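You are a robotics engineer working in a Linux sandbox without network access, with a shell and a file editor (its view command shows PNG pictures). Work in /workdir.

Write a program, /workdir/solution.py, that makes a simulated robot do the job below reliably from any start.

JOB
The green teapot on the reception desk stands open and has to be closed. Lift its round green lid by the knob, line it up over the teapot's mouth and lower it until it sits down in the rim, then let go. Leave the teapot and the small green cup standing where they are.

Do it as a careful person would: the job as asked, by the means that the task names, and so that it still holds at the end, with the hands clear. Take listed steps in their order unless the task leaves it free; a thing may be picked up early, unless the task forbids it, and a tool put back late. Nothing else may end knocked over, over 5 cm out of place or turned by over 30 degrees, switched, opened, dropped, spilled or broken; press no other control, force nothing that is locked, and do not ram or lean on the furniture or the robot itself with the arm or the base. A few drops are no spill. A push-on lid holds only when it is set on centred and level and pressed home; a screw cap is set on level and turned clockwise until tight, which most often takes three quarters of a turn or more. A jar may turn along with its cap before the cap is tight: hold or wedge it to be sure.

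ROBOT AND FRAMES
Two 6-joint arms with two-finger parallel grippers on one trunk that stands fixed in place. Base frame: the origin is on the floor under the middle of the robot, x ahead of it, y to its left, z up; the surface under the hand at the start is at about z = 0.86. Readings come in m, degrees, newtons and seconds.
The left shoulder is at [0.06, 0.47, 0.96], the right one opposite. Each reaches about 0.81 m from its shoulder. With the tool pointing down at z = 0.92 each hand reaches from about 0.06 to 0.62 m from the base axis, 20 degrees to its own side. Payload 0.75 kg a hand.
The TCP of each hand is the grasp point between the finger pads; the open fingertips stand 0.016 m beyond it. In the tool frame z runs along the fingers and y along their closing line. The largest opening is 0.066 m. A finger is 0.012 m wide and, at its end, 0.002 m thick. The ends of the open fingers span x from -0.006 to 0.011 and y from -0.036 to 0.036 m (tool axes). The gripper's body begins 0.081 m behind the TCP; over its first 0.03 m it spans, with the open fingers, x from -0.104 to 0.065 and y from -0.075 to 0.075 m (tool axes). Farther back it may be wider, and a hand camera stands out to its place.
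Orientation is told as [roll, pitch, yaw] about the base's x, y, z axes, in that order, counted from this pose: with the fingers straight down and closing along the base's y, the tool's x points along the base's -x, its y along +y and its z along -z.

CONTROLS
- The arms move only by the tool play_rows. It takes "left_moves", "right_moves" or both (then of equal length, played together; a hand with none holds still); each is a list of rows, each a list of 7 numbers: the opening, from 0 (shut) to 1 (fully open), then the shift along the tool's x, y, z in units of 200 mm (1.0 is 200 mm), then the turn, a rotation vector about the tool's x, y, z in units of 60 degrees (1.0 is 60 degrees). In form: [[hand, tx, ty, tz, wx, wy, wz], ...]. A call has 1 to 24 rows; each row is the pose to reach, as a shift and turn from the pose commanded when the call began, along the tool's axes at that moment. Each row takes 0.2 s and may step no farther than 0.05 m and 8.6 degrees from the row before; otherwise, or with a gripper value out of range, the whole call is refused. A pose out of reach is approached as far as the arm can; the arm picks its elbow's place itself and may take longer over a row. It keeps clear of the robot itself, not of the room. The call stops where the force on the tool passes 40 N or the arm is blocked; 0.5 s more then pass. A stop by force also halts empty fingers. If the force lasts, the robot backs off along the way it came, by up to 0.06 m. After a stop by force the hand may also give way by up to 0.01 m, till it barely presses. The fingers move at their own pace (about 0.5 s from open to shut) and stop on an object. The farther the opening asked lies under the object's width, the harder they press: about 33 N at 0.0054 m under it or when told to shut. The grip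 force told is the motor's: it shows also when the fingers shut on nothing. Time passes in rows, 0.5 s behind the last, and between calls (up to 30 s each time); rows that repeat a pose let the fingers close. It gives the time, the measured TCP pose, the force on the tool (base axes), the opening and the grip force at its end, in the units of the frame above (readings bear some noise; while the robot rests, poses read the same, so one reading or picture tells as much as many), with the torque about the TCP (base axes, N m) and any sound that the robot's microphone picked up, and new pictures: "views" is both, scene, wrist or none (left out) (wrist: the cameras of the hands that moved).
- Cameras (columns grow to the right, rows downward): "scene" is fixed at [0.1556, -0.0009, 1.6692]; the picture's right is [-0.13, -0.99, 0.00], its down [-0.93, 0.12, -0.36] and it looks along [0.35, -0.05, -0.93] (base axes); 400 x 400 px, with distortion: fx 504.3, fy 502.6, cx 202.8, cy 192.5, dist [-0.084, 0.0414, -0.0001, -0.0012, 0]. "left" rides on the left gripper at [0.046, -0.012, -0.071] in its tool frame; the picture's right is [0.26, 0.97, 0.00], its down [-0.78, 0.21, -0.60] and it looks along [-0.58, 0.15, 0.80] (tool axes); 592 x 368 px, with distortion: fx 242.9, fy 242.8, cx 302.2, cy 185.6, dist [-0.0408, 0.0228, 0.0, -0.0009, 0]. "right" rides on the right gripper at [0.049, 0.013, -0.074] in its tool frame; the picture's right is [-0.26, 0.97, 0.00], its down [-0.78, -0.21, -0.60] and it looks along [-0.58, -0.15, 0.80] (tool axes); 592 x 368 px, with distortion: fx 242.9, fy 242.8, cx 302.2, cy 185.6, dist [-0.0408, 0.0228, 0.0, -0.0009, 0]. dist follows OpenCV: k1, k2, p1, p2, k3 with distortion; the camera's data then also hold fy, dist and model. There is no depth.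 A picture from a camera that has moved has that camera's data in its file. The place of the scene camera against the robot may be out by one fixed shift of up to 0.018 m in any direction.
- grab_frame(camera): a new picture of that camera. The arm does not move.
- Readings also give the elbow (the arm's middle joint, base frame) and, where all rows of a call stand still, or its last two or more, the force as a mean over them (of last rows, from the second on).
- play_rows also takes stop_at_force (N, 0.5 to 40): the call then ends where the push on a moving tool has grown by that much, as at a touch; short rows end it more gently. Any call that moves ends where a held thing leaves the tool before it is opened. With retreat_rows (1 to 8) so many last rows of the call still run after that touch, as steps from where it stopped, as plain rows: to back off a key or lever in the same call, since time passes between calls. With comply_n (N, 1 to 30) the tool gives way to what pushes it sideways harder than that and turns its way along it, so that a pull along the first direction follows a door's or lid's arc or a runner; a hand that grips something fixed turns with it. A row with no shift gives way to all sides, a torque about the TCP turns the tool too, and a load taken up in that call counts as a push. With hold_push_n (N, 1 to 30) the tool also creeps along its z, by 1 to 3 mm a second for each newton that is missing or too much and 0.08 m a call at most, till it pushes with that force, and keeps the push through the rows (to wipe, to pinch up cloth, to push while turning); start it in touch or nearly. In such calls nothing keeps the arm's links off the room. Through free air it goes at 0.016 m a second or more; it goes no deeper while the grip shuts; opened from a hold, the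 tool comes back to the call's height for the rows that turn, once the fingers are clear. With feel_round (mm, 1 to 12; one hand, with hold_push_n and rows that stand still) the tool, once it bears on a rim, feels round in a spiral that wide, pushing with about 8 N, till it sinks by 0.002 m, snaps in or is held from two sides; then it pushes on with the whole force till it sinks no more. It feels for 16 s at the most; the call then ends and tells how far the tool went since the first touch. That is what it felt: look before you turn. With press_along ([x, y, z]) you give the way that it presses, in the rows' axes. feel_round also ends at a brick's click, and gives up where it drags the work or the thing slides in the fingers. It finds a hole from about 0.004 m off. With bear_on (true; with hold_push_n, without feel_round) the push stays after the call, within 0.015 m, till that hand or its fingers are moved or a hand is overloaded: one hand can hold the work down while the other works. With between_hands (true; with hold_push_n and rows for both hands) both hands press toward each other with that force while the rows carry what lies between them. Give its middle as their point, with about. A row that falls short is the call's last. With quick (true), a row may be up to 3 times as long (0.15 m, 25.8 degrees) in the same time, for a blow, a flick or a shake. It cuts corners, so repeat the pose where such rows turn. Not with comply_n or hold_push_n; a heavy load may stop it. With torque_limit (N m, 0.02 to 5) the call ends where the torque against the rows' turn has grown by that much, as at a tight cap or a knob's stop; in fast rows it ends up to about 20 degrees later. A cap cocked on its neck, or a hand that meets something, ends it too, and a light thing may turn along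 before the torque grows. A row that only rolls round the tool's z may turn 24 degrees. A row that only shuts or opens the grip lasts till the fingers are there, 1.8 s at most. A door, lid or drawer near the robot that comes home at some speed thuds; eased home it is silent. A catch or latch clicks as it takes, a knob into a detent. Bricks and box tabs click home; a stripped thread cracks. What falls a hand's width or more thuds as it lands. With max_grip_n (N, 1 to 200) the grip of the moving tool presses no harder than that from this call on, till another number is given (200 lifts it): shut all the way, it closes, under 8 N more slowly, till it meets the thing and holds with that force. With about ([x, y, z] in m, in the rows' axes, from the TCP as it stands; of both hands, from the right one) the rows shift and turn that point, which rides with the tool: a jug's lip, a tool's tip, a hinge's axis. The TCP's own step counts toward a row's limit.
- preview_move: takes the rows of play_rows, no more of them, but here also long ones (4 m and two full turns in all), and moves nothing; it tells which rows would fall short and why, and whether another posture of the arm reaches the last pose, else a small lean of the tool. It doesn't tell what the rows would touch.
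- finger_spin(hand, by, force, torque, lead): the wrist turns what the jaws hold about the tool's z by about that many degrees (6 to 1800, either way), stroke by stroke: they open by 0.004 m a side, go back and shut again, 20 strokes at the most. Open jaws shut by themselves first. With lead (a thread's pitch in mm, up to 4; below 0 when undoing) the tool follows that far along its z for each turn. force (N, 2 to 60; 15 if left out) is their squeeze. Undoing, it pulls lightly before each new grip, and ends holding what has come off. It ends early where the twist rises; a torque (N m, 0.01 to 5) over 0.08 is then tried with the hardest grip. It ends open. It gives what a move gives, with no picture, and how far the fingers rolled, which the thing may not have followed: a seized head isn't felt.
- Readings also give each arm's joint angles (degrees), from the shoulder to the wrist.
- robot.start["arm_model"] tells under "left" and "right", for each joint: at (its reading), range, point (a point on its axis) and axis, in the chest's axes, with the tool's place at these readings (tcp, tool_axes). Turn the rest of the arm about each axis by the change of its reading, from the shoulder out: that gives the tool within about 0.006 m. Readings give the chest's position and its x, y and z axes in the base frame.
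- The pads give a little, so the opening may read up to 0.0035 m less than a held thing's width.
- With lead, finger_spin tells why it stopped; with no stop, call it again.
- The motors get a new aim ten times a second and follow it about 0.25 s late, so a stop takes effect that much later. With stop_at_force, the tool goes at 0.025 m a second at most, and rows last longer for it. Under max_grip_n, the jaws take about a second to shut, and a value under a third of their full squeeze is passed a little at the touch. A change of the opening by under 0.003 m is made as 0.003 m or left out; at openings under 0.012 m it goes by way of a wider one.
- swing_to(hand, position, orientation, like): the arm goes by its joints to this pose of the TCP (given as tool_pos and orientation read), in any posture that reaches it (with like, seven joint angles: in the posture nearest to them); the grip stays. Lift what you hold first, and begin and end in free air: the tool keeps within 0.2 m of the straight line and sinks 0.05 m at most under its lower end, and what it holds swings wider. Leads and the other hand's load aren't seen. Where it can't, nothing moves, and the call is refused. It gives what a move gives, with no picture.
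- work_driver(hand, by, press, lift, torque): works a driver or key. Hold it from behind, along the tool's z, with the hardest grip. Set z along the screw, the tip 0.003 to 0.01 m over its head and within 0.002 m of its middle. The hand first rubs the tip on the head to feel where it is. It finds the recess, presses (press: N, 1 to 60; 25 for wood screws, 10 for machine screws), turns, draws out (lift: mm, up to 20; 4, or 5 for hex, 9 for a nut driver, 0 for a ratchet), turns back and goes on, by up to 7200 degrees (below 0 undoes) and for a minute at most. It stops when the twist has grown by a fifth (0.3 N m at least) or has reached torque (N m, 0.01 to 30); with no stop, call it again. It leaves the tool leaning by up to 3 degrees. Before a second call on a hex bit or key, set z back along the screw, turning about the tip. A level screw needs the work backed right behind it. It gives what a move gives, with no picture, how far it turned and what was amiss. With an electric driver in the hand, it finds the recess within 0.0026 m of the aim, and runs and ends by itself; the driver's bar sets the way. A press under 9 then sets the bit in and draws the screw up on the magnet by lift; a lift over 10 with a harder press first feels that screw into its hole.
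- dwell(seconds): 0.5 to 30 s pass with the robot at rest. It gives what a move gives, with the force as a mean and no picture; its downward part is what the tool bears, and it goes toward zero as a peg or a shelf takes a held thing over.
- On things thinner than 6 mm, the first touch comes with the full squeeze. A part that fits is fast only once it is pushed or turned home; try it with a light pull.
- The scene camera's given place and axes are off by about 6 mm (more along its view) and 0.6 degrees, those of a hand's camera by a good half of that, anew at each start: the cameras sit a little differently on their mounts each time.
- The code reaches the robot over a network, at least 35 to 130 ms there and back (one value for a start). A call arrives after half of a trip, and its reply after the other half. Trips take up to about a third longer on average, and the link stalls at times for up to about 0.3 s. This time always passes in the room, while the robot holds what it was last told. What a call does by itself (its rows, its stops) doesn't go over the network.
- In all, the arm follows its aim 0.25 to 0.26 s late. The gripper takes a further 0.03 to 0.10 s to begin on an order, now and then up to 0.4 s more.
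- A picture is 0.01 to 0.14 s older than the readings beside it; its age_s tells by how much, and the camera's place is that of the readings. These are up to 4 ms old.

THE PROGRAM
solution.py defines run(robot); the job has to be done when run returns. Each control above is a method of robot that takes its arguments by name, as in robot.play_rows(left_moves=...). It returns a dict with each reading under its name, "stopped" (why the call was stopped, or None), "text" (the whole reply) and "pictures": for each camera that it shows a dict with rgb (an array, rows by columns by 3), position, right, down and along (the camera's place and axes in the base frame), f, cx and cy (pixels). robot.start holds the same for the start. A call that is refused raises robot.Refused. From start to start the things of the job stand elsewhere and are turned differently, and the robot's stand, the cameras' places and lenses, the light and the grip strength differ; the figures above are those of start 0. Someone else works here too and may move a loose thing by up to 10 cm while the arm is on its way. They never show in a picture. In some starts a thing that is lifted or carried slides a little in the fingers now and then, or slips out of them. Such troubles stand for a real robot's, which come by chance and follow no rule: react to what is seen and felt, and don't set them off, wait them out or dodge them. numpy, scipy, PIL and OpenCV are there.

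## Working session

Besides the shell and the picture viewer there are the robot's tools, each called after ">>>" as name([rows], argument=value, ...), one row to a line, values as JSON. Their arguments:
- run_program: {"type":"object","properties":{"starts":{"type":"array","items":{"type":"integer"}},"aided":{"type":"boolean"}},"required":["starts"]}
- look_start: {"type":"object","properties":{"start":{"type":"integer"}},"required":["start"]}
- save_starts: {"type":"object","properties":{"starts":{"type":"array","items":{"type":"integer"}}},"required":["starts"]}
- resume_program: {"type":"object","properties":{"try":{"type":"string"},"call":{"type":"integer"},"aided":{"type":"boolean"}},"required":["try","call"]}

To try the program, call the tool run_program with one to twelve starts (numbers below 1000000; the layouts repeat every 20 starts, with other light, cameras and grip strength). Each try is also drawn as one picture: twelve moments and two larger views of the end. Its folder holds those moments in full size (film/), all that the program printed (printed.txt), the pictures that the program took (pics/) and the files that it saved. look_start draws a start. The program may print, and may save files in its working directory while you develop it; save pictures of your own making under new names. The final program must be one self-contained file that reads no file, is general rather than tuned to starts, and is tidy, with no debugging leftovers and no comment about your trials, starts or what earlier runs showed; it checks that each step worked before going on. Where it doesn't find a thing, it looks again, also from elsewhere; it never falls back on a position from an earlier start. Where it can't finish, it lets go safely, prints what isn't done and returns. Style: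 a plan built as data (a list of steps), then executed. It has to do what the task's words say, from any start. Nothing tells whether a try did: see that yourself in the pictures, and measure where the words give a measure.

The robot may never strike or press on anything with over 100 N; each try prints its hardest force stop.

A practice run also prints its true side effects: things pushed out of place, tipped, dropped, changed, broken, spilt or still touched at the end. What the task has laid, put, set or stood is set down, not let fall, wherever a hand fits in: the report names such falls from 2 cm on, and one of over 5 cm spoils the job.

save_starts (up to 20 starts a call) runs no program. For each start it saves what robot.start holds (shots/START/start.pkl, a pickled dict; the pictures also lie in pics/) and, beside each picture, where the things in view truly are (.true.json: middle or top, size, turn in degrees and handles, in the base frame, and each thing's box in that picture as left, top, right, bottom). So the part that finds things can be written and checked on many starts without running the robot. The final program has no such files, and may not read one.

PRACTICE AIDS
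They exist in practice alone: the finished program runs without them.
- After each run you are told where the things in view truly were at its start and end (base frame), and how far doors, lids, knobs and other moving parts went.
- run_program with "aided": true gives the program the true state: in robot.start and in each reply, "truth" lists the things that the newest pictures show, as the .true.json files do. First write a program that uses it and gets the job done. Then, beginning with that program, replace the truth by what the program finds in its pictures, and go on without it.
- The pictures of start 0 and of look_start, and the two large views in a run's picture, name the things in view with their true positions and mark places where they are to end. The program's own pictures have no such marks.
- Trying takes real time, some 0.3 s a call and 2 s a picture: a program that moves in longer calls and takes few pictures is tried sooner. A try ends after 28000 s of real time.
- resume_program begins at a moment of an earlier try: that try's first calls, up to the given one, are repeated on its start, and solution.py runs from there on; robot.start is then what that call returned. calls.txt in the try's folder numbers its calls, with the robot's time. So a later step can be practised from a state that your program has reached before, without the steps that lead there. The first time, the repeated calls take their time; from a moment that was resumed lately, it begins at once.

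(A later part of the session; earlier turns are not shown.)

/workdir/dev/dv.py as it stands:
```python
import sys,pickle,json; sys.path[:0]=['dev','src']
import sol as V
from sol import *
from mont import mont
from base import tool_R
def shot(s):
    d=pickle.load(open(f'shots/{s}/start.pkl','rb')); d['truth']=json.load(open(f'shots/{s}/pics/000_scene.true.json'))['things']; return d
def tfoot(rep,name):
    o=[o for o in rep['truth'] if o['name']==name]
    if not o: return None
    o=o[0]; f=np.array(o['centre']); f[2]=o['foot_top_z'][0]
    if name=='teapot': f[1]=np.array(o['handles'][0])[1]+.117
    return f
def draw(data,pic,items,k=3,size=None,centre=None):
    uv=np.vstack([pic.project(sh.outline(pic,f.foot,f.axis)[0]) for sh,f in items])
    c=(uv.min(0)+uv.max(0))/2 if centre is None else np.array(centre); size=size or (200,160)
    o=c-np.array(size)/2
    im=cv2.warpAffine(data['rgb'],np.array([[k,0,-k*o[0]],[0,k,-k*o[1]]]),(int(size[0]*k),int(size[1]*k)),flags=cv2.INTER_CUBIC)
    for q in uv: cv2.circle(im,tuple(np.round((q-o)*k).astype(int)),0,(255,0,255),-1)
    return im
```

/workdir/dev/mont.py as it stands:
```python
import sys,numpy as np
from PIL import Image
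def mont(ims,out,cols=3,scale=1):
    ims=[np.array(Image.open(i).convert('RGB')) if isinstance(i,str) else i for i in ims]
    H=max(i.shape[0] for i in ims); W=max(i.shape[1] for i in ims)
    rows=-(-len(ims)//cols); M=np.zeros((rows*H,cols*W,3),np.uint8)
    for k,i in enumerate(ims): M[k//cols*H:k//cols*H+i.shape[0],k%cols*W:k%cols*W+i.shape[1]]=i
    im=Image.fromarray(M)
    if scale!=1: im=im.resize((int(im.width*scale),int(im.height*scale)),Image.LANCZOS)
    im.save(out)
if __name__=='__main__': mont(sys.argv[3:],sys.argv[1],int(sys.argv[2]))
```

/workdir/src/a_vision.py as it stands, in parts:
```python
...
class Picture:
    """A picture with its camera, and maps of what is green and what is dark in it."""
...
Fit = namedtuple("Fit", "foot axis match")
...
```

View /workdir/runs/008_start4/film.png

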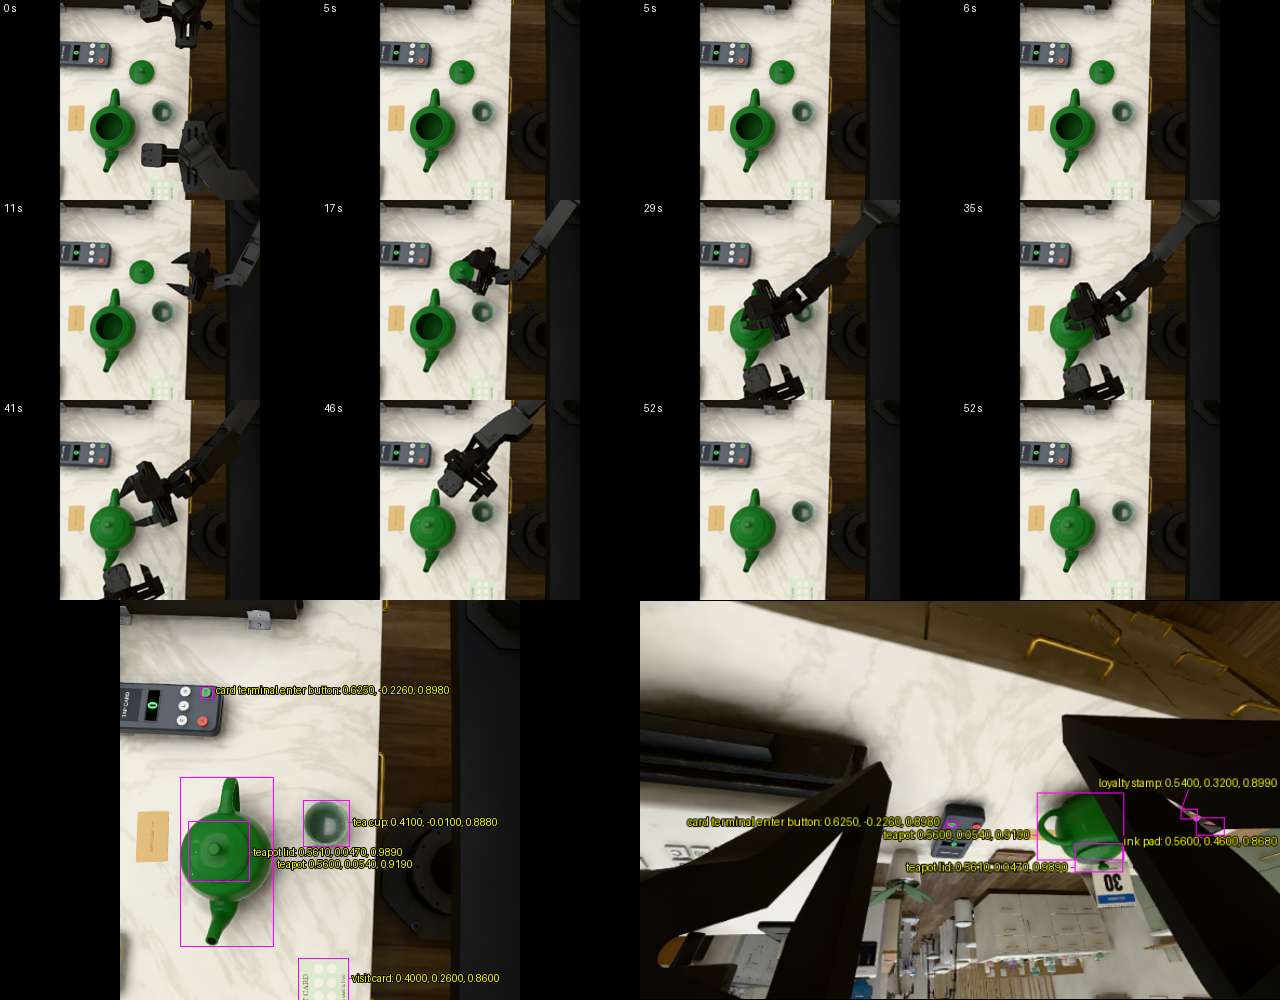

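>>> run_program(starts=[7,2,11,12,17,19], aided=true)

```text
start 7: the program ran to its end; ended at 112 s after 84 calls; force stops 0; side effects: none; picture: runs/009_start7/film.png
truly, at the start (base frame, m): teapot lid middle [0.49, -0.1, 0.88], turned -90.0 degrees; teapot middle [0.56, 0.103, 0.919], turned -90.0 degrees; tea cup middle [0.41, 0.04, 0.888], turned -90.0 degrees; visit card middle [0.4, 0.31, 0.86], turned -87.0 degrees; till cash key middle [0.567, -0.639, 1.014], slid to -0.0 (shut 0.0, open 0.002); till void key middle [0.636, -0.639, 1.036], slid to -0.0 (shut 0.0, open 0.002); till one key middle [0.59, -0.495, 1.021], slid to -0.0 (shut 0.0, open 0.002); loyalty stamp middle [0.54, 0.37, 0.899], turned -90.0 degrees; till five key middle [0.613, -0.519, 1.028], slid to -0.0 (shut 0.0, open 0.002); visit card middle [0.4, 0.47, 0.86], turned -90.0 degrees; till cash drawer middle [0.615, -0.52, 0.896], slid to 0.0 (shut 0.0, open 0.3); gift card middle [0.7, 0.07, 0.86], turned -85.0 degrees
truly, at the end (base frame, m): teapot lid middle [0.559, 0.1, 0.989], turned -44.0 degrees; teapot middle [0.56, 0.103, 0.919], turned -90.0 degrees; visit card middle [0.4, 0.31, 0.86], turned -87.0 degrees; visit card middle [0.4, 0.47, 0.86], turned -90.0 degrees; loyalty stamp middle [0.54, 0.37, 0.899], turned -90.0 degrees; tea cup middle [0.41, 0.04, 0.888], turned -90.0 degrees; till one key middle [0.59, -0.495, 1.021], slid to -0.0 (shut 0.0, open 0.002); till five key middle [0.613, -0.519, 1.028], slid to -0.0 (shut 0.0, open 0.002); ink pad middle [0.56, 0.51, 0.868], turned -90.0 degrees
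truly, parts that move: till cash key slides from 0 (shut) to 2 (open) mm: -0 at the start, -0 to -0 on the way, -0 at the end; till void key slides from 0 (shut) to 2 (open) mm: -0 at the start, -0 to -0 on the way, -0 at the end; till one key slides from 0 (shut) to 2 (open) mm: -0 at the start, -0 to -0 on the way, -0 at the end; till five key slides from 0 (shut) to 2 (open) mm: -0 at the start, -0 to -0 on the way, -0 at the end; till cash drawer slides from 0 (shut) to 300 (open) mm: 0 at the start, 0 to 0 on the way, 0 at the end; card terminal cancel button slides from 0 (shut) to 3 (open) mm: -0 at the start, -0 to -0 on the way, -0 at the end; card terminal enter button slides from 0 (shut) to 3 (open) mm: -0 at the start, -0 to -0 on the way, -0 at the end; card terminal facial key slides from 0 (shut) to 3 (open) mm: -0 at the start, -0 to -0 on the way, -0 at the end
Could not lift the lid: the left arm did not get there: stopped in row 6 (left hand): the held thing left the tool; the commanded pose is now the measured one.
Could not lift the lid: the left arm did not get there: stopped in row 7 (left hand): the held thing left the tool; the commanded pose is now the measured one.
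The lid sits in the teapot's rim.

start 2: the program ran to its end; ended at 60 s after 45 calls; force stops 0; side effects: none; picture: runs/009_start2/film.png
truly, at the start (base frame, m): teapot lid middle [0.44, -0.1, 0.88], turned -90.0 degrees; teapot middle [0.51, 0.104, 0.919], turned -90.0 degrees; tea cup middle [0.36, 0.04, 0.888], turned -90.0 degrees; visit card middle [0.35, 0.31, 0.86], turned -87.0 degrees; card terminal enter button middle [0.575, -0.176, 0.898], slid to -0.0 (shut 0.0, open 0.003); card terminal cancel button middle [0.575, -0.124, 0.898], slid to -0.0 (shut 0.0, open 0.003); card terminal lash key middle [0.61, -0.15, 0.898], slid to -0.0 (shut 0.0, open 0.003); card terminal nails key middle [0.61, -0.176, 0.898], slid to -0.0 (shut 0.0, open 0.003); card terminal facial key middle [0.61, -0.124, 0.898], slid to -0.0 (shut 0.0, open 0.003); card terminal middle [0.65, -0.15, 0.878], turned -90.0 degrees; loyalty stamp middle [0.49, 0.37, 0.899], turned -90.0 degrees; sample drawer middle [0.476, -0.05, 0.719], slid to 0.0 (shut 0.0, open 0.39); gift card middle [0.65, 0.07, 0.86], turned -85.0 degrees; visit card middle [0.35, 0.47, 0.86], turned -90.0 degrees
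truly, at the end (base frame, m): teapot lid middle [0.512, 0.103, 0.989], turned -68.0 degrees; teapot middle [0.51, 0.104, 0.919], turned -90.0 degrees; visit card middle [0.35, 0.31, 0.86], turned -87.0 degrees; loyalty stamp middle [0.49, 0.37, 0.899], turned -90.0 degrees; coin middle [0.496, -0.458, 0.884], turned -90.0 degrees; tea cup middle [0.36, 0.04, 0.888], turned -90.0 degrees; coin middle [0.496, -0.52, 0.884], turned -90.0 degrees; card terminal enter button middle [0.575, -0.176, 0.898], slid to -0.0 (shut 0.0, open 0.003); till cash drawer middle [0.565, -0.52, 0.896], slid to 0.0 (shut 0.0, open 0.3); card terminal cancel button middle [0.575, -0.124, 0.898], slid to -0.0 (shut 0.0, open 0.003)
truly, parts that move: card terminal enter button slides from 0 (shut) to 3 (open) mm: -0 at the start, -0 to -0 on the way, -0 at the end; card terminal cancel button slides from 0 (shut) to 3 (open) mm: -0 at the start, -0 to -0 on the way, -0 at the end; card terminal lash key slides from 0 (shut) to 3 (open) mm: -0 at the start, -0 to -0 on the way, -0 at the end; card terminal nails key slides from 0 (shut) to 3 (open) mm: -0 at the start, -0 to -0 on the way, -0 at the end; card terminal facial key slides from 0 (shut) to 3 (open) mm: -0 at the start, -0 to -0 on the way, -0 at the end; sample drawer slides from 0 (shut) to 390 (open) mm: 0 at the start, 0 to 0 on the way, 0 at the end; till cash drawer slides from 0 (shut) to 300 (open) mm: 0 at the start, 0 to 0 on the way, 0 at the end; treatment timer start button slides from 0 (shut) to 3 (open) mm: -0 at the start, -0 to -0 on the way, -0 at the end
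The lid sits in the teapot's rim.

start 11: the program ran to its end; ended at 79 s after 66 calls; force stops 0; side effects: none; picture: runs/009_start11/film.png
truly, at the start (base frame, m): teapot lid middle [0.39, -0.2, 0.88], turned -90.0 degrees; teapot middle [0.46, 0.003, 0.919], turned -90.0 degrees; tea cup middle [0.31, -0.06, 0.888], turned -90.0 degrees; visit card middle [0.3, 0.21, 0.86], turned -87.0 degrees; loyalty stamp middle [0.44, 0.27, 0.899], turned -90.0 degrees; card terminal cancel button middle [0.525, -0.224, 0.898], slid to -0.0 (shut 0.0, open 0.003); card terminal enter button middle [0.525, -0.276, 0.898], slid to -0.0 (shut 0.0, open 0.003); card terminal facial key middle [0.56, -0.224, 0.898], slid to -0.0 (shut 0.0, open 0.003); card terminal lash key middle [0.56, -0.25, 0.898], slid to -0.0 (shut 0.0, open 0.003); card terminal nails key middle [0.56, -0.276, 0.898], slid to -0.0 (shut 0.0, open 0.003); gift card middle [0.6, -0.03, 0.86], turned -85.0 degrees; visit card middle [0.3, 0.37, 0.86], turned -90.0 degrees; card terminal middle [0.6, -0.25, 0.878], turned -90.0 degrees; sample drawer middle [0.426, -0.15, 0.719], slid to 0.0 (shut 0.0, open 0.39); treatment timer start button middle [0.643, 0.152, 0.887], slid to -0.0 (shut 0.0, open 0.003); timer minutes dial middle [0.66, 0.202, 0.894], turned to 0.0 degrees (shut 0.0, open 180.0)
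truly, at the end (base frame, m): teapot lid middle [0.39, -0.2, 0.88], turned -90.0 degrees; teapot middle [0.46, 0.003, 0.919], turned -90.0 degrees; visit card middle [0.3, 0.37, 0.86], turned -90.0 degrees; visit card middle [0.3, 0.21, 0.86], turned -87.0 degrees; loyalty stamp middle [0.44, 0.27, 0.899], turned -90.0 degrees; ink pad middle [0.46, 0.41, 0.868], turned -90.0 degrees; card terminal enter button middle [0.525, -0.276, 0.898], slid to -0.0 (shut 0.0, open 0.003); tea cup middle [0.31, -0.06, 0.888], turned -90.0 degrees; card terminal cancel button middle [0.525, -0.224, 0.898], slid to -0.0 (shut 0.0, open 0.003); till one key middle [0.49, -0.595, 1.021], slid to -0.0 (shut 0.0, open 0.002); card terminal nails key middle [0.56, -0.276, 0.898], slid to -0.0 (shut 0.0, open 0.003); card terminal lash key middle [0.56, -0.25, 0.898], slid to -0.0 (shut 0.0, open 0.003); card terminal facial key middle [0.56, -0.224, 0.898], slid to -0.0 (shut 0.0, open 0.003); till five key middle [0.513, -0.619, 1.028], slid to -0.0 (shut 0.0, open 0.002); card terminal middle [0.6, -0.25, 0.878], turned -90.0 degrees
truly, parts that move: card terminal cancel button slides from 0 (shut) to 3 (open) mm: -0 at the start, -0 to -0 on the way, -0 at the end; card terminal enter button slides from 0 (shut) to 3 (open) mm: -0 at the start, -0 to -0 on the way, -0 at the end; card terminal facial key slides from 0 (shut) to 3 (open) mm: -0 at the start, -0 to -0 on the way, -0 at the end; card terminal lash key slides from 0 (shut) to 3 (open) mm: -0 at the start, -0 to -0 on the way, -0 at the end; card terminal nails key slides from 0 (shut) to 3 (open) mm: -0 at the start, -0 to -0 on the way, -0 at the end; sample drawer slides from 0 (shut) to 390 (open) mm: 0 at the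 start, 0 to 0 on the way, 0 at the end; treatment timer start button slides from 0 (shut) to 3 (open) mm: -0 at the start, -0 to -0 on the way, -0 at the end; timer minutes dial turns from 0 (shut) to 180 (open) degrees: 0 at the start, 0 to 0 on the way, 0 at the end
Could not look at the lid from near: the lid is not where it was.
Could not look at the lid from near: the lid is not where it was.
Could not look at the lid from near: the lid is not where it was.
Could not look at the lid from near: the lid is not where it was.
Could not look at the lid from near: the lid is not where it was.
Could not look at the lid from near: the lid is not where it was.
Could not look at the lid from near: the lid is not where it was.
Could not look at the lid from near: the lid is not where it was.
Not done: the lid is not seen to sit in the teapot's rim.

start 12: the program ran to its end; ended at 56 s after 43 calls; force stops 0; side effects: none; picture: runs/009_start12/film.png
truly, at the start (base frame, m): teapot lid middle [0.39, -0.1, 0.88], turned -90.0 degrees; teapot middle [0.46, 0.104, 0.919], turned -90.0 degrees; tea cup middle [0.31, 0.04, 0.888], turned -90.0 degrees; visit card middle [0.3, 0.31, 0.86], turned -87.0 degrees; card terminal cancel button middle [0.525, -0.124, 0.898], slid to -0.0 (shut 0.0, open 0.003); card terminal enter button middle [0.525, -0.176, 0.898], slid to -0.0 (shut 0.0, open 0.003); loyalty stamp middle [0.44, 0.37, 0.899], turned -90.0 degrees; card terminal facial key middle [0.56, -0.124, 0.898], slid to -0.0 (shut 0.0, open 0.003); card terminal lash key middle [0.56, -0.15, 0.898], slid to -0.0 (shut 0.0, open 0.003); card terminal nails key middle [0.56, -0.176, 0.898], slid to -0.0 (shut 0.0, open 0.003); gift card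 middle [0.6, 0.07, 0.86], turned -85.0 degrees; card terminal middle [0.6, -0.15, 0.878], turned -90.0 degrees; visit card middle [0.3, 0.47, 0.86], turned -90.0 degrees; sample drawer middle [0.426, -0.05, 0.719], slid to 0.0 (shut 0.0, open 0.39); treatment timer start button middle [0.643, 0.252, 0.887], slid to -0.0 (shut 0.0, open 0.003)
truly, at the end (base frame, m): teapot lid middle [0.462, 0.102, 0.989], turned -63.0 degrees; teapot middle [0.46, 0.104, 0.919], turned -90.0 degrees; visit card middle [0.3, 0.31, 0.86], turned -87.0 degrees; loyalty stamp middle [0.44, 0.37, 0.899], turned -90.0 degrees; till one key middle [0.49, -0.495, 1.021], slid to -0.0 (shut 0.0, open 0.002); till five key middle [0.513, -0.519, 1.028], slid to -0.0 (shut 0.0, open 0.002); tea cup middle [0.31, 0.04, 0.888], turned -90.0 degrees; ink pad middle [0.46, 0.51, 0.868], turned -90.0 degrees; coin middle [0.446, -0.52, 0.884], turned -90.0 degrees; card terminal enter button middle [0.525, -0.176, 0.898], slid to -0.0 (shut 0.0, open 0.003); card terminal cancel button middle [0.525, -0.124, 0.898], slid to -0.0 (shut 0.0, open 0.003); till cash drawer middle [0.515, -0.52, 0.896], slid to 0.0 (shut 0.0, open 0.3); card terminal nails key middle [0.56, -0.176, 0.898], slid to -0.0 (shut 0.0, open 0.003); card terminal lash key middle [0.56, -0.15, 0.898], slid to -0.0 (shut 0.0, open 0.003); card terminal facial key middle [0.56, -0.124, 0.898], slid to -0.0 (shut 0.0, open 0.003)
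truly, parts that move: card terminal cancel button slides from 0 (shut) to 3 (open) mm: -0 at the start, -0 to -0 on the way, -0 at the end; card terminal enter button slides from 0 (shut) to 3 (open) mm: -0 at the start, -0 to -0 on the way, -0 at the end; card terminal facial key slides from 0 (shut) to 3 (open) mm: -0 at the start, -0 to -0 on the way, -0 at the end; card terminal lash key slides from 0 (shut) to 3 (open) mm: -0 at the start, -0 to -0 on the way, -0 at the end; card terminal nails key slides from 0 (shut) to 3 (open) mm: -0 at the start, -0 to -0 on the way, -0 at the end; sample drawer slides from 0 (shut) to 390 (open) mm: 0 at the start, 0 to 0 on the way, 0 at the end; treatment timer start button slides from 0 (shut) to 3 (open) mm: -0 at the start, -0 to -0 on the way, -0 at the end; till cash drawer slides from 0 (shut) to 300 (open) mm: 0 at the start, 0 to 0 on the way, 0 at the end
The lid sits in the teapot's rim.

start 17: the program ran to its end; ended at 106 s after 79 calls; force stops 0; side effects: none; picture: runs/009_start17/film.png
truly, at the start (base frame, m): teapot lid middle [0.49, 0.0, 0.88], turned -90.0 degrees; teapot middle [0.56, 0.204, 0.919], turned -90.0 degrees; tea cup middle [0.41, 0.14, 0.888], turned -90.0 degrees; visit card middle [0.4, 0.41, 0.86], turned -87.0 degrees; loyalty stamp middle [0.54, 0.47, 0.899], turned -90.0 degrees; till cash drawer middle [0.615, -0.42, 0.896], slid to 0.0 (shut 0.0, open 0.3); visit card middle [0.4, 0.57, 0.86], turned -90.0 degrees; card terminal cancel button middle [0.625, -0.024, 0.898], slid to -0.0 (shut 0.0, open 0.003); gift card middle [0.7, 0.17, 0.86], turned -85.0 degrees; sample drawer middle [0.526, 0.05, 0.719], slid to 0.0 (shut 0.0, open 0.39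); card terminal facial key middle [0.66, -0.024, 0.898], slid to -0.0 (shut 0.0, open 0.003); card terminal enter button middle [0.625, -0.076, 0.898], slid to -0.0 (shut 0.0, open 0.003); card terminal lash key middle [0.66, -0.05, 0.898], slid to -0.0 (shut 0.0, open 0.003); treatment timer start button middle [0.743, 0.352, 0.887], slid to -0.0 (shut 0.0, open 0.003)
truly, at the end (base frame, m): teapot lid middle [0.562, 0.201, 0.989], turned 157.0 degrees; teapot middle [0.56, 0.204, 0.919], turned -90.0 degrees; visit card middle [0.4, 0.41, 0.86], turned -87.0 degrees; tea cup middle [0.411, 0.139, 0.888], turned -88.0 degrees; till one key middle [0.59, -0.395, 1.021], slid to -0.0 (shut 0.0, open 0.002); till five key middle [0.613, -0.419, 1.028], slid to -0.0 (shut 0.0, open 0.002); visit card middle [0.4, 0.57, 0.86], turned -90.0 degrees; loyalty stamp middle [0.54, 0.47, 0.899], turned -90.0 degrees; till cash drawer middle [0.615, -0.42, 0.896], slid to 0.0 (shut 0.0, open 0.3)
truly, parts that move: till cash drawer slides from 0 (shut) to 300 (open) mm: 0 at the start, 0 to 0 on the way, 0 at the end; card terminal cancel button slides from 0 (shut) to 3 (open) mm: -0 at the start, -0 to -0 on the way, -0 at the end; sample drawer slides from 0 (shut) to 390 (open) mm: 0 at the start, 0 to 0 on the way, 0 at the end; card terminal facial key slides from 0 (shut) to 3 (open) mm: -0 at the start, -0 to -0 on the way, -0 at the end; card terminal enter button slides from 0 (shut) to 3 (open) mm: -0 at the start, -0 to -0 on the way, -0 at the end; card terminal lash key slides from 0 (shut) to 3 (open) mm: -0 at the start, -0 to -0 on the way, -0 at the end; treatment timer start button slides from 0 (shut) to 3 (open) mm: -0 at the start, -0 to -0 on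 the way, -0 at the end; card terminal nails key slides from 0 (shut) to 3 (open) mm: -0 at the start, -0 to -0 on the way, -0 at the end
Could not lower the lid into the rim: the lid was lost from sight on its way down.
The lid sits in the teapot's rim.

start 19: the program ran to its end; ended at 57 s after 45 calls; force stops 0; side effects: none; picture: runs/009_start19/film.png
truly, at the start (base frame, m): teapot lid middle [0.39, 0.0, 0.88], turned -90.0 degrees; teapot middle [0.46, 0.204, 0.919], turned -90.0 degrees; tea cup middle [0.31, 0.14, 0.888], turned -90.0 degrees; card terminal enter button middle [0.525, -0.076, 0.898], slid to -0.0 (shut 0.0, open 0.003); card terminal cancel button middle [0.525, -0.024, 0.898], slid to -0.0 (shut 0.0, open 0.003); card terminal nails key middle [0.56, -0.076, 0.898], slid to -0.0 (shut 0.0, open 0.003); card terminal lash key middle [0.56, -0.05, 0.898], slid to -0.0 (shut 0.0, open 0.003); card terminal facial key middle [0.56, -0.024, 0.898], slid to -0.0 (shut 0.0, open 0.003); visit card middle [0.3, 0.41, 0.86], turned -87.0 degrees; card terminal middle [0.6, -0.05, 0.878], turned -90.0 degrees; till one key middle [0.49, -0.395, 1.021], slid to -0.0 (shut 0.0, open 0.002); loyalty stamp middle [0.44, 0.47, 0.899], turned -90.0 degrees; till five key middle [0.513, -0.419, 1.028], slid to -0.0 (shut 0.0, open 0.002); gift card middle [0.6, 0.17, 0.86], turned -85.0 degrees
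truly, at the end (base frame, m): teapot lid middle [0.459, 0.199, 0.989], turned -59.0 degrees; teapot middle [0.46, 0.204, 0.919], turned -90.0 degrees; till one key middle [0.49, -0.395, 1.021], slid to -0.0 (shut 0.0, open 0.002); visit card middle [0.3, 0.41, 0.86], turned -87.0 degrees; tea cup middle [0.31, 0.14, 0.888], turned -90.0 degrees; till five key middle [0.513, -0.419, 1.028], slid to -0.0 (shut 0.0, open 0.002); coin middle [0.446, -0.295, 0.884], turned -90.0 degrees; coin middle [0.446, -0.358, 0.884], turned -90.0 degrees; coin middle [0.446, -0.42, 0.884], turned -90.0 degrees; till cash key middle [0.467, -0.539, 1.014], slid to -0.0 (shut 0.0, open 0.002); loyalty stamp middle [0.44, 0.47, 0.899], turned -90.0 degrees; till cash drawer middle [0.515, -0.42, 0.896], slid to 0.0 (shut 0.0, open 0.3); card terminal enter button middle [0.525, -0.076, 0.898], slid to -0.0 (shut 0.0, open 0.003)
truly, parts that move: card terminal enter button slides from 0 (shut) to 3 (open) mm: -0 at the start, -0 to -0 on the way, -0 at the end; card terminal cancel button slides from 0 (shut) to 3 (open) mm: -0 at the start, -0 to -0 on the way, -0 at the end; card terminal nails key slides from 0 (shut) to 3 (open) mm: -0 at the start, -0 to -0 on the way, -0 at the end; card terminal lash key slides from 0 (shut) to 3 (open) mm: -0 at the start, -0 to -0 on the way, -0 at the end; card terminal facial key slides from 0 (shut) to 3 (open) mm: -0 at the start, -0 to -0 on the way, -0 at the end; till one key slides from 0 (shut) to 2 (open) mm: -0 at the start, -0 to -0 on the way, -0 at the end; till five key slides from 0 (shut) to 2 (open) mm: -0 at the start, -0 to -0 on the way, -0 at the end; till cash drawer slides from 0 (shut) to 300 (open) mm: 0 at the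 start, 0 to 0 on the way, 0 at the end
The lid sits in the teapot's rim.
```

```bash
cd /workdir && python3 dev/rep.py f runs/009_start7 | sed -n 6,66p; python3 dev/rep.py s runs/009_start11 | sed -n 4,8p; python3 dev/rep.py f runs/009_start17 | sed -n 6,62p
```

```text
5 0 choose_wa see s | true[ -70. -200. -109.] tilt 0
      >> leg ('left', 60, -32, 5, 0.11, None, array([0., 0.]))
6 11 look_at_l mv l n16 [ 413.5  -40.6 1052.1] w66.1 F[-7. 15. -1.] 
7 13 look_at_l mv l n6 [414.6 -36.7 975.1] w66.1 F[-1. -2.  5.] 
8 0 look_at_l see l L0.59 | true[ -70. -200. -109.] tilt 0
      >> leg ('left', 60, -33, 4, 0.11, None, array([ -8., -12.]))
9 15 reach_kno mv l n6 [445.  -70.7 937.5] w66.1 F[-8. 13.  4.] 
10 0 reach_kno see l L0.68 | true[ -70. -200. -109.] tilt 0
11 16 reach_kno mv l n5 [475.2 -88.3 915.4] w66.1 F[-11.  16.   4.] 
12 0 reach_kno see l L0.59 | true[ -70. -200. -109.] tilt 0
13 18 reach_kno mv l n6 [486.3 -96.6 899.7] w66.1 F[-11.  16.   5.] 
14 0 reach_kno see l L0.57 | true[ -70. -200. -109.] tilt 0
15 20 grip_knob mv l n3 [486.4 -97.1 899.7] w18.5 F[-9. 15.  6.] 
16 21 lift_lid mv l n5 [486.6 -95.7 909.6] w18.5 F[ 1. -2. -9.] 
17 0 lift_lid see l L0.66 | true[ -69. -199.  -99.] tilt 1
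18 24 lift_lid mv l n10 [ 488.4  -97.3 1001.8] w0.0 F[-1.  1.  0.] stopped in row 6 (left hand): the held thing left the tool; the commanded pose is now the measured one
      >> trouble the left arm did not get there: stopped in row 6 (left hand): the held thing left the tool; the commanded pose is now the measured one
19 25 free_hand mv l n3 [ 488.3  -97.7 1001.4] w65.9 F[-3.  4. -1.] 
20 27 free_hand mv l n4 [ 481.   -90.9 1011.2] w65.9 F[ 14. -23.  -2.] 
21 29 free_hand mv l n10 [ 430.7  -58.4 1081.8] w65.9 F[ 11. -20.   1.] 
22 33 clear_han mv l n16 [ 247.9  311.9 1123.5] w65.9 F[ 6. -7.  6.] 
23 0 find_pot see s | true[ -64. -192. -109.] tilt 0
24 0 find_lid see s | true[ -64. -192. -109.] tilt 0
25 0 choose_wa see s | true[ -64. -192. -109.] tilt 0
      >> leg ('left', 60, -32, 4, 0.08, None, array([ -8., -12.]))
26 38 look_at_l mv l n16 [ 411.1  -44.1 1052.1] w65.9 F[-7. 15. -1.] 
27 39 look_at_l mv l n6 [414.4 -38.7 977.4] w65.9 F[-1. -1.  6.] 
28 0 look_at_l see l L0.60 | true[ -64. -192. -109.] tilt 0
      >> leg ('left', 60, -32, 4, 0.06, None, array([ -9., -12.]))
29 42 reach_kno mv l n7 [452.  -61.8 937.2] w65.9 F[-9. 14.  4.] 
30 0 reach_kno see l L0.69 | true[ -64. -192. -109.] tilt 0
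31 43 reach_kno mv l n5 [481.  -82.3 912.2] w65.9 F[-8. 16.  4.] 
32 0 reach_kno see l L0.47 | true[ -64. -192. -109.] tilt 0
33 45 reach_kno mv l n6 [492.5 -89.9 901.2] w65.9 F[-8. 11.  4.] 
34 0 reach_kno see l L0.61 | true[ -64. -192. -109.] tilt 0
35 47 grip_knob mv l n3 [493.5 -89.9 902.4] w18.5 F[-10.  17.   5.] 
36 49 lift_lid mv l n5 [492.6 -87.1 910.6] w18.5 F[ 3. -5. -9.] 
37 0 lift_lid see l L0.58 | true[ -65. -189. -101.] tilt 1
38 51 lift_lid mv l n10 [ 492.4  -88.  1013.6] w0.0 F[-3.  5. -2.] stopped in row 7 (left hand): the held thing left the tool; the commanded pose is now the measured one
      >> trouble the left arm did not get there: stopped in row 7 (left hand): the held thing left the tool; the commanded pose is now the measured one
39 53 free_hand mv l n3 [ 492.1  -88.3 1013.4] w65.9 F[ 0. -4. -1.] 
40 54 free_hand mv l n4 [ 486.1  -83.5 1022.7] w65.9 F[ 15. -22.  -1.] 
41 57 free_hand mv l n10 [ 435.2  -51.7 1091.4] w65.9 F[ 11. -20.   2.] 
42 60 clear_han mv l n16 [ 247.9  316.  1128.5] w65.9 F[ 7. -8.  6.] 
43 0 find_pot see s | true[ -60. -179. -109.] tilt 0
44 0 find_lid see s | true[ -60. -179. -109.] tilt 0
45 0 choose_wa see s | true[ -60. -179. -109.] tilt 0
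      >> leg ('left', 55, -31, 4, 0.09, None, array([ -9., -12.]))
46 65 look_at_l mv l n16 [ 419.8  -32.  1047.7] w65.9 F[-8. 15. -1.] 
47 67 look_at_l mv l n5 [418.8 -33.  987.1] w65.9 F[ 0. -1.  6.] 
48 0 look_at_l see l L0.62 | true[ -60. -179. -109.] tilt 0
      >> leg ('left', 55, -31, 4, 0.1, None, array([ -9., -10.]))
49 69 reach_kno mv l n7 [461.7 -54.3 942. ] w65.9 F[-9. 15.  2.] 
50 0 reach_kno see l L0.68 | true[ -60. -179. -109.] tilt 0
51 71 reach_kno mv l n5 [484.1 -67.6 914.1] w65.9 F[-11.  16.   3.] 
52 0 reach_kno see l L0.69 | true[ -60. -179. -109.] tilt 0
53 72 reach_kno mv l n6 [495.9 -78.6 902.9] w65.9 F[-12.  19.   2.] 
54 0 reach_kno see l L0.59 | true[ -60. -179. -109.] tilt 0
55 74 reach_kno mv l n3 [497.4 -76.6 898.5] w65.9 F[ 0. -4.  5.] 
56 0 reach_kno see l L0.72 | true[ -60. -179. -109.] tilt 0
57 76 grip_knob mv l n3 [497.9 -76.2 896.8] w18.4 F[-1. -0.  3.] 
5 0 choose_wa see s | true[ -70. -200. -109.] tilt 0
      >> leg ('right', 40, -13, 28, 0.57, None, array([0., 0.]))
8 0 look_at_l see r L0.23 | true[ -70. -200. -109.] tilt 0
      >> trouble the lid is not where it was
11 0 find_pot see s | true[ -70. -200. -109.] tilt 0
5 0 choose_wa see s | true[ -70. -200. -109.] tilt 0
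      >> leg ('left', 55, -8, 12, 0.48, None, array([0., 0.]))
6 10 look_at_l mv l n14 [ 381.5   11.4 1047.3] w66.0 F[-6. 20. -4.] 
7 12 look_at_l mv l n5 [387.7  15.5 989.5] w66.0 F[ 0. -5.  7.] 
8 0 look_at_l see l L0.69 | true[ -70. -200. -109.] tilt 0
      >> leg ('left', 60, -8, 11, 0.46, None, array([  9., -14.]))
9 14 reach_kno mv l n7 [435.6  -4.3 946.7] w66.0 F[-9. 17.  2.] 
10 0 reach_kno see l L0.61 | true[ -70. -200. -109.] tilt 0
11 16 reach_kno mv l n5 [460.3  -6.5 920.9] w66.0 F[-10.  17.   3.] 
12 0 reach_kno see l L0.57 | true[ -70. -200. -109.] tilt 0
13 18 reach_kno mv l n6 [477.7 -11.7 908.4] w66.0 F[-12.  18.   2.] 
14 0 reach_kno see l L0.59 | true[ -70. -200. -109.] tilt 0
15 19 reach_kno mv l n3 [478.  -11.7 905.9] w66.0 F[ 2. -5.  4.] 
16 0 reach_kno see l L0.57 | true[ -70. -200. -109.] tilt 0
17 21 grip_knob mv l n3 [478.4 -11.6 905.2] w18.6 F[ 2. -8.  5.] 
18 22 lift_lid mv l n5 [479.1 -11.7 919.6] w18.6 F[-1.  2. -9.] 
19 0 lift_lid see l L0.68 | true[ -70. -202.  -95.] tilt 0
20 25 lift_lid mv l n9 [ 476.9   -9.6 1056.9] w18.6 F[ -1.   3. -11.] 
21 28 carry_lid mv l n13 [ 554.6  190.9 1055.3] w18.6 F[ 16. -17.   2.] 
22 32 watch_mou mv r n16 [ 442.2   25.8 1043.4] w66.0 F[-15. -20.  -9.] 
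23 0 watch_mou see r P0.79 | true[ 1.  1. 39.] tilt 4
24 0 line_up see r P0.79 L0.64 off[ 0.2  1.7 38.5] ax[2.9 0.5] | true[ 1.  1. 39.] tilt 4
25 33 line_up mv l n3 [ 551.8  188.1 1063.4] w18.6 F[ 17. -14.   0.] 
26 0 line_up see r P0.78 L0.67 off[-1.7 -3.3 47.5] ax[-0.2 -0.1] off[-1.7 -3.3 47.5] ax[-0.2 -0.1] | true[-1. -2. 47.] tilt 1
27 36 seat_lid mv l n8 [ 552.8  191.7 1032.7] w18.6 F[ 1. -4.  7.] 
28 0 seat_lid see r L0.65 off[-1.6  0.9 16.8] ax[-0.3 -0.3] | true[ 0.  3. 17.] tilt 1
29 37 seat_lid mv l n3 [ 554.8  190.4 1031.9] w18.6 F[-14.  13.  -2.] 
30 0 seat_lid see r L0.64 off[ 0.3 -0.3 15.9] ax[-0.2 -0.4] | true[ 2.  1. 16.] tilt 1
31 39 seat_lid mv l n6 [ 554.7  191.5 1026.1] w18.6 F[ 3. -3.  5.] 
32 0 seat_lid see r L0.15 | true[ 2.  3. 10.] tilt 1
      >> trouble the lid was lost from sight on its way down
33 40 free_hand mv l n4 [ 554.8  192.3 1043.3] w18.6 F[ -1.   1. -10.] 
34 42 free_hand mv l n13 [ 517.7   94.4 1047. ] w18.6 F[-11.  18.  -5.] 
35 43 free_hand mv l n11 [ 517.8   94.1 1046.4] w18.6 F[-8. 12. -2.] 
36 45 free_hand mv l n3 [ 518.    93.9 1046.8] w66.0 F[-4.  4.  2.] 
37 46 free_hand mv l n4 [ 510.3   91.6 1050.8] w66.0 F[-1.  2. -9.] 
38 49 free_hand mv l n10 [ 461.2  100.7 1108.7] w66.0 F[13. -2. -9.] 
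39 52 clear_han mv l n12 [ 243.4  308.4 1125.3] w66.0 F[ 7. -8.  8.] 
40 56 clear_han mv r n16 [ 247.5 -313.2 1119.9] w66.0 F[6. 8. 7.] 
41 0 find_pot see s | true[-184. -133. -109.] tilt 0
42 0 find_lid see s | true[-184. -133. -109.] tilt 0
43 0 choose_wa see s | true[-184. -133. -109.] tilt 0
      >> leg ('left', 40, 17, -9, 0.46, None, array([  9., -14.]))
44 60 look_at_l mv l n13 [ 301.1   31.8 1046.8] w66.0 F[-5. 24. -8.] 
45 61 look_at_l mv l n4 [ 303.6   31.7 1010.2] w66.0 F[-0. -5.  8.] 
46 0 look_at_l see l L0.98 | true[-184. -133. -109.] tilt 0
      >> leg ('left', 40, 18, -9, 0.47, None, array([ 16., -10.]))
47 63 reach_kno mv l n7 [341.9  48.6 963.1] w66.0 F[-1. -5.  6.] 
48 0 reach_kno see l L0.68 | true[-184. -133. -109.] tilt 0
49 65 reach_kno mv l n5 [361.2  55.  928.6] w66.0 F[ 1. -5.  6.] 
50 0 reach_kno see l L0.72 | true[-184. -133. -109.] tilt 0
51 67 reach_kno mv l n7 [373.3  56.8 907. ] w66.0 F[ 1. -4.  5.] 
52 0 reach_kno see l L0.92 | true[-184. -133. -109.] tilt 0
53 69 grip_knob mv l n3 [373.8  56.9 907. ] w18.3 F[ 1. -6.  6.] 
54 70 lift_lid mv l n5 [373.5  57.5 924.2] w18.3 F[ -0.   3. -10.] 
55 0 lift_lid see l L0.83 | true[-183. -134.  -92.] tilt 0
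56 73 lift_lid mv l n9 [ 370.5   57.5 1055.6] w18.3 F[ -8.  19. -10.] 
```

```bash
cd /workdir && cat > dev/show.py <<'E'
from dv import *
def frames(run,idx,k=2,size=(260,200)):
    L=pickle.load(open(f'{run}/log.pkl','rb')); E=pickle.load(open(f'{run}/ev.pkl','rb')); out=[]
    for i in idx:
        r=L[i][1]; data=list(r['pictures'].values())[0]; pic=Picture(data); it=[]
        for e in E:
            if e[0]==i and e[2]=='fit': it.append((getattr(V,e[3][0]),Fit(*e[3][1]))); pic.position=e[3][2]
        out.append(draw(data,pic,it,k,size))
    return out
if __name__=='__main__':
    ims=[]
    for a in sys.argv[1:]:
        r,i=a.split(':'); ims+=frames('runs/'+r,map(int,i.split(',')))
    mont(ims,'pics/z.png',3); print('ok')
E
python3 dev/show.py 009_start11:8 009_start17:30,32 008_start0:30,34,42; python3 - <<'E'
import pickle,numpy as np
np.set_printoptions(precision=2,suppress=True,linewidth=150)
L=pickle.load(open('/workdir/runs/009_start17/log.pkl','rb')); E=pickle.load(open('/workdir/runs/009_start17/ev.pkl','rb'))
for i in (34,35): print(L[i][1]['text'][:900]); print()
for e in E:
    if e[0]==34 and e[2]=='aims': print(np.degrees(e[3][1]))
for i in (36,37): print(L[i][1]['text'][:200], [k for k in L[i][1] if 'sound' in k])
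L=pickle.load(open('/workdir/runs/009_start7/log.pkl','rb'))
print(L[18][1]['text'][:1200])
E
```

```text
ok
time: 42.5
left_tool_pos: [0.5177, 0.0944, 1.047]
left_orientation: [-1.8, -62.3, 3.5]
left_contact_force: [-11.1, 18.3, -4.7]
left_torque: [-0.11, -0.11, -0.34]
left_gripper_width: 0.0186
left_finger_force: 32.7
left_joint angles: [53.5, 24.9, 0.0, 78.1, -64.8, 53.2, 86.4]
left_elbow: [0.1669, 0.3251, 1.2071]
left hand out of reach, approached as far as the arm can: row 7 (row 7: the arm would meet the other arm; short by 0.015 m and 1.0 degrees)
right_tool_pos: [0.4422, 0.0258, 1.0434]
right_orientation: [0.0, -34.5, 58.8]
right_contact_force: [-16.1, -19.2, -8.3]
right_torque: [0.29, -0.25, -0.05]
right_gripper_width: 0.066
right_finger_force: 0.0
right_joint angles: [51.0, 33.6, 0.0, 50.5, 5.0, 61.8, -8.8]
right_elbow: [0.196, -0.3031, 1.1769]
left joints allow a turn about the tool's z of: [260.0, -80.0]
chest position: [-0.0001, 0.0001, 0.9599]
chest axes: [[1.0, 0.0, 0.0], [0.0, 1

time: 43.3
left_tool_pos: [0.5178, 0.0941, 1.0464]
left_orientation: [-1.9, -62.2, 3.6]
left_contact_force: [-7.9, 11.5, -1.9]
left_torque: [-0.12, 0.05, -0.16]
left_gripper_width: 0.0186
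left_finger_force: 33.0
left_joint angles: [53.5, 24.9, 0.0, 78.0, -64.8, 53.2, 86.5]
left_elbow: [0.1669, 0.3251, 1.2071]
left hand out of reach, approached as far as the arm can: row 1 (row 1: the arm would meet the other arm; short by 0.006 m and 1.0 degrees)
right_tool_pos: [0.4422, 0.0258, 1.0434]
right_orientation: [0.0, -34.5, 58.8]
right_contact_force: [-15.0, -19.2, -7.2]
right_torque: [0.25, -0.24, -0.06]
right_gripper_width: 0.066
right_finger_force: 0.1
right_joint angles: [51.0, 33.6, 0.0, 50.5, 5.0, 61.8, -8.8]
right_elbow: [0.196, -0.3031, 1.1769]
left joints allow a turn about the tool's z of: [260.0, -80.0]
chest position: [-0.0001, 0.0001, 0.9599]
chest axes: [[1.0, 0.0, 0.0], [0.0, 1.

[[-43.95  58.86  75.37  67.33  51.11 -90.45]
 [-44.21  56.6   75.37  67.33  51.11 -90.45]
 [-46.11  55.94  74.29  67.03  51.35 -90.08]
 [-47.95  55.17  73.02  66.69  51.57 -89.6 ]
 [-49.74  54.28  71.57  66.29  51.78 -89.02]
 [-51.47  53.28  69.92  65.85  51.97 -88.32]
 [-53.15  52.17  68.08  65.35  52.15 -87.51]
 [-54.76  50.93  66.04  64.79  52.32 -86.57]
 [-56.32  49.58  63.78  64.16  52.48 -85.49]
 [-57.81  48.1   61.29  63.46  52.65 -84.27]
 [-59.24  46.49  58.54  62.67  52.83 -82.88]
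 [-60.62  44.74  55.52  61.78  53.03 -81.33]
 [-61.93  42.81  52.18  60.78  53.28 -79.57]
 [-61.93  42.81  52.18  60.78  53.28 -79.57]]
time: 44.9
left_tool_pos: [0.518, 0.0939, 1.0468]
left_orientation: [-1.7, -62.4, 3.3]
left_contact_force: [-3.5, 4.1, 2.3]
left_mean force: [-3.87, 5.55, 1.73]
left_torque: [0.15, 0.14, 0.41]
left_gr []
time: 46.3
left_tool_pos: [0.5103, 0.0916, 1.0508]
left_orientation: [0.8, -61.9, 1.2]
left_contact_force: [-0.8, 1.6, -9.3]
left_torque: [-0.15, -0.15, -0.37]
left_gripper_width: 0.066
left_finger_fo []
time: 23.7
left_tool_pos: [0.4884, -0.0973, 1.0018]
left_orientation: [-2.2, -59.9, -30.9]
left_contact_force: [-0.6, 0.7, 0.1]
left_torque: [0.02, -0.1, -0.05]
left_gripper_width: 0.0
left_finger_force: 24.7
left_joint angles: [59.0, 44.5, 0.0, 51.3, -41.6, 34.2, 51.0]
left_elbow: [0.1899, 0.2541, 1.132]
right_tool_pos: [0.249, -0.3092, 1.116]
right_orientation: [-1.1, -14.4, 30.3]
right_contact_force: [2.3, 1.0, 5.5]
right_torque: [-0.18, 0.32, 0.0]
right_gripper_width: 0.0661
right_finger_force: 0.0
right_joint angles: [43.9, -29.1, 0.0, 107.9, -4.4, 87.5, 13.4]
right_elbow: [-0.0079, -0.535, 1.251]
left joints allow a turn about the tool's z of: [220.0, -120.0]
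chest position: [0.0002, -0.0001, 0.9599]
chest axes: [[1.0, 0.0, 0.0], [0.0, 1.0, 0.0], [0.0, 0.0, 1.0]]
stopped in row 6 (left hand): the held thing left the tool; the commanded pose is now the measured one
```

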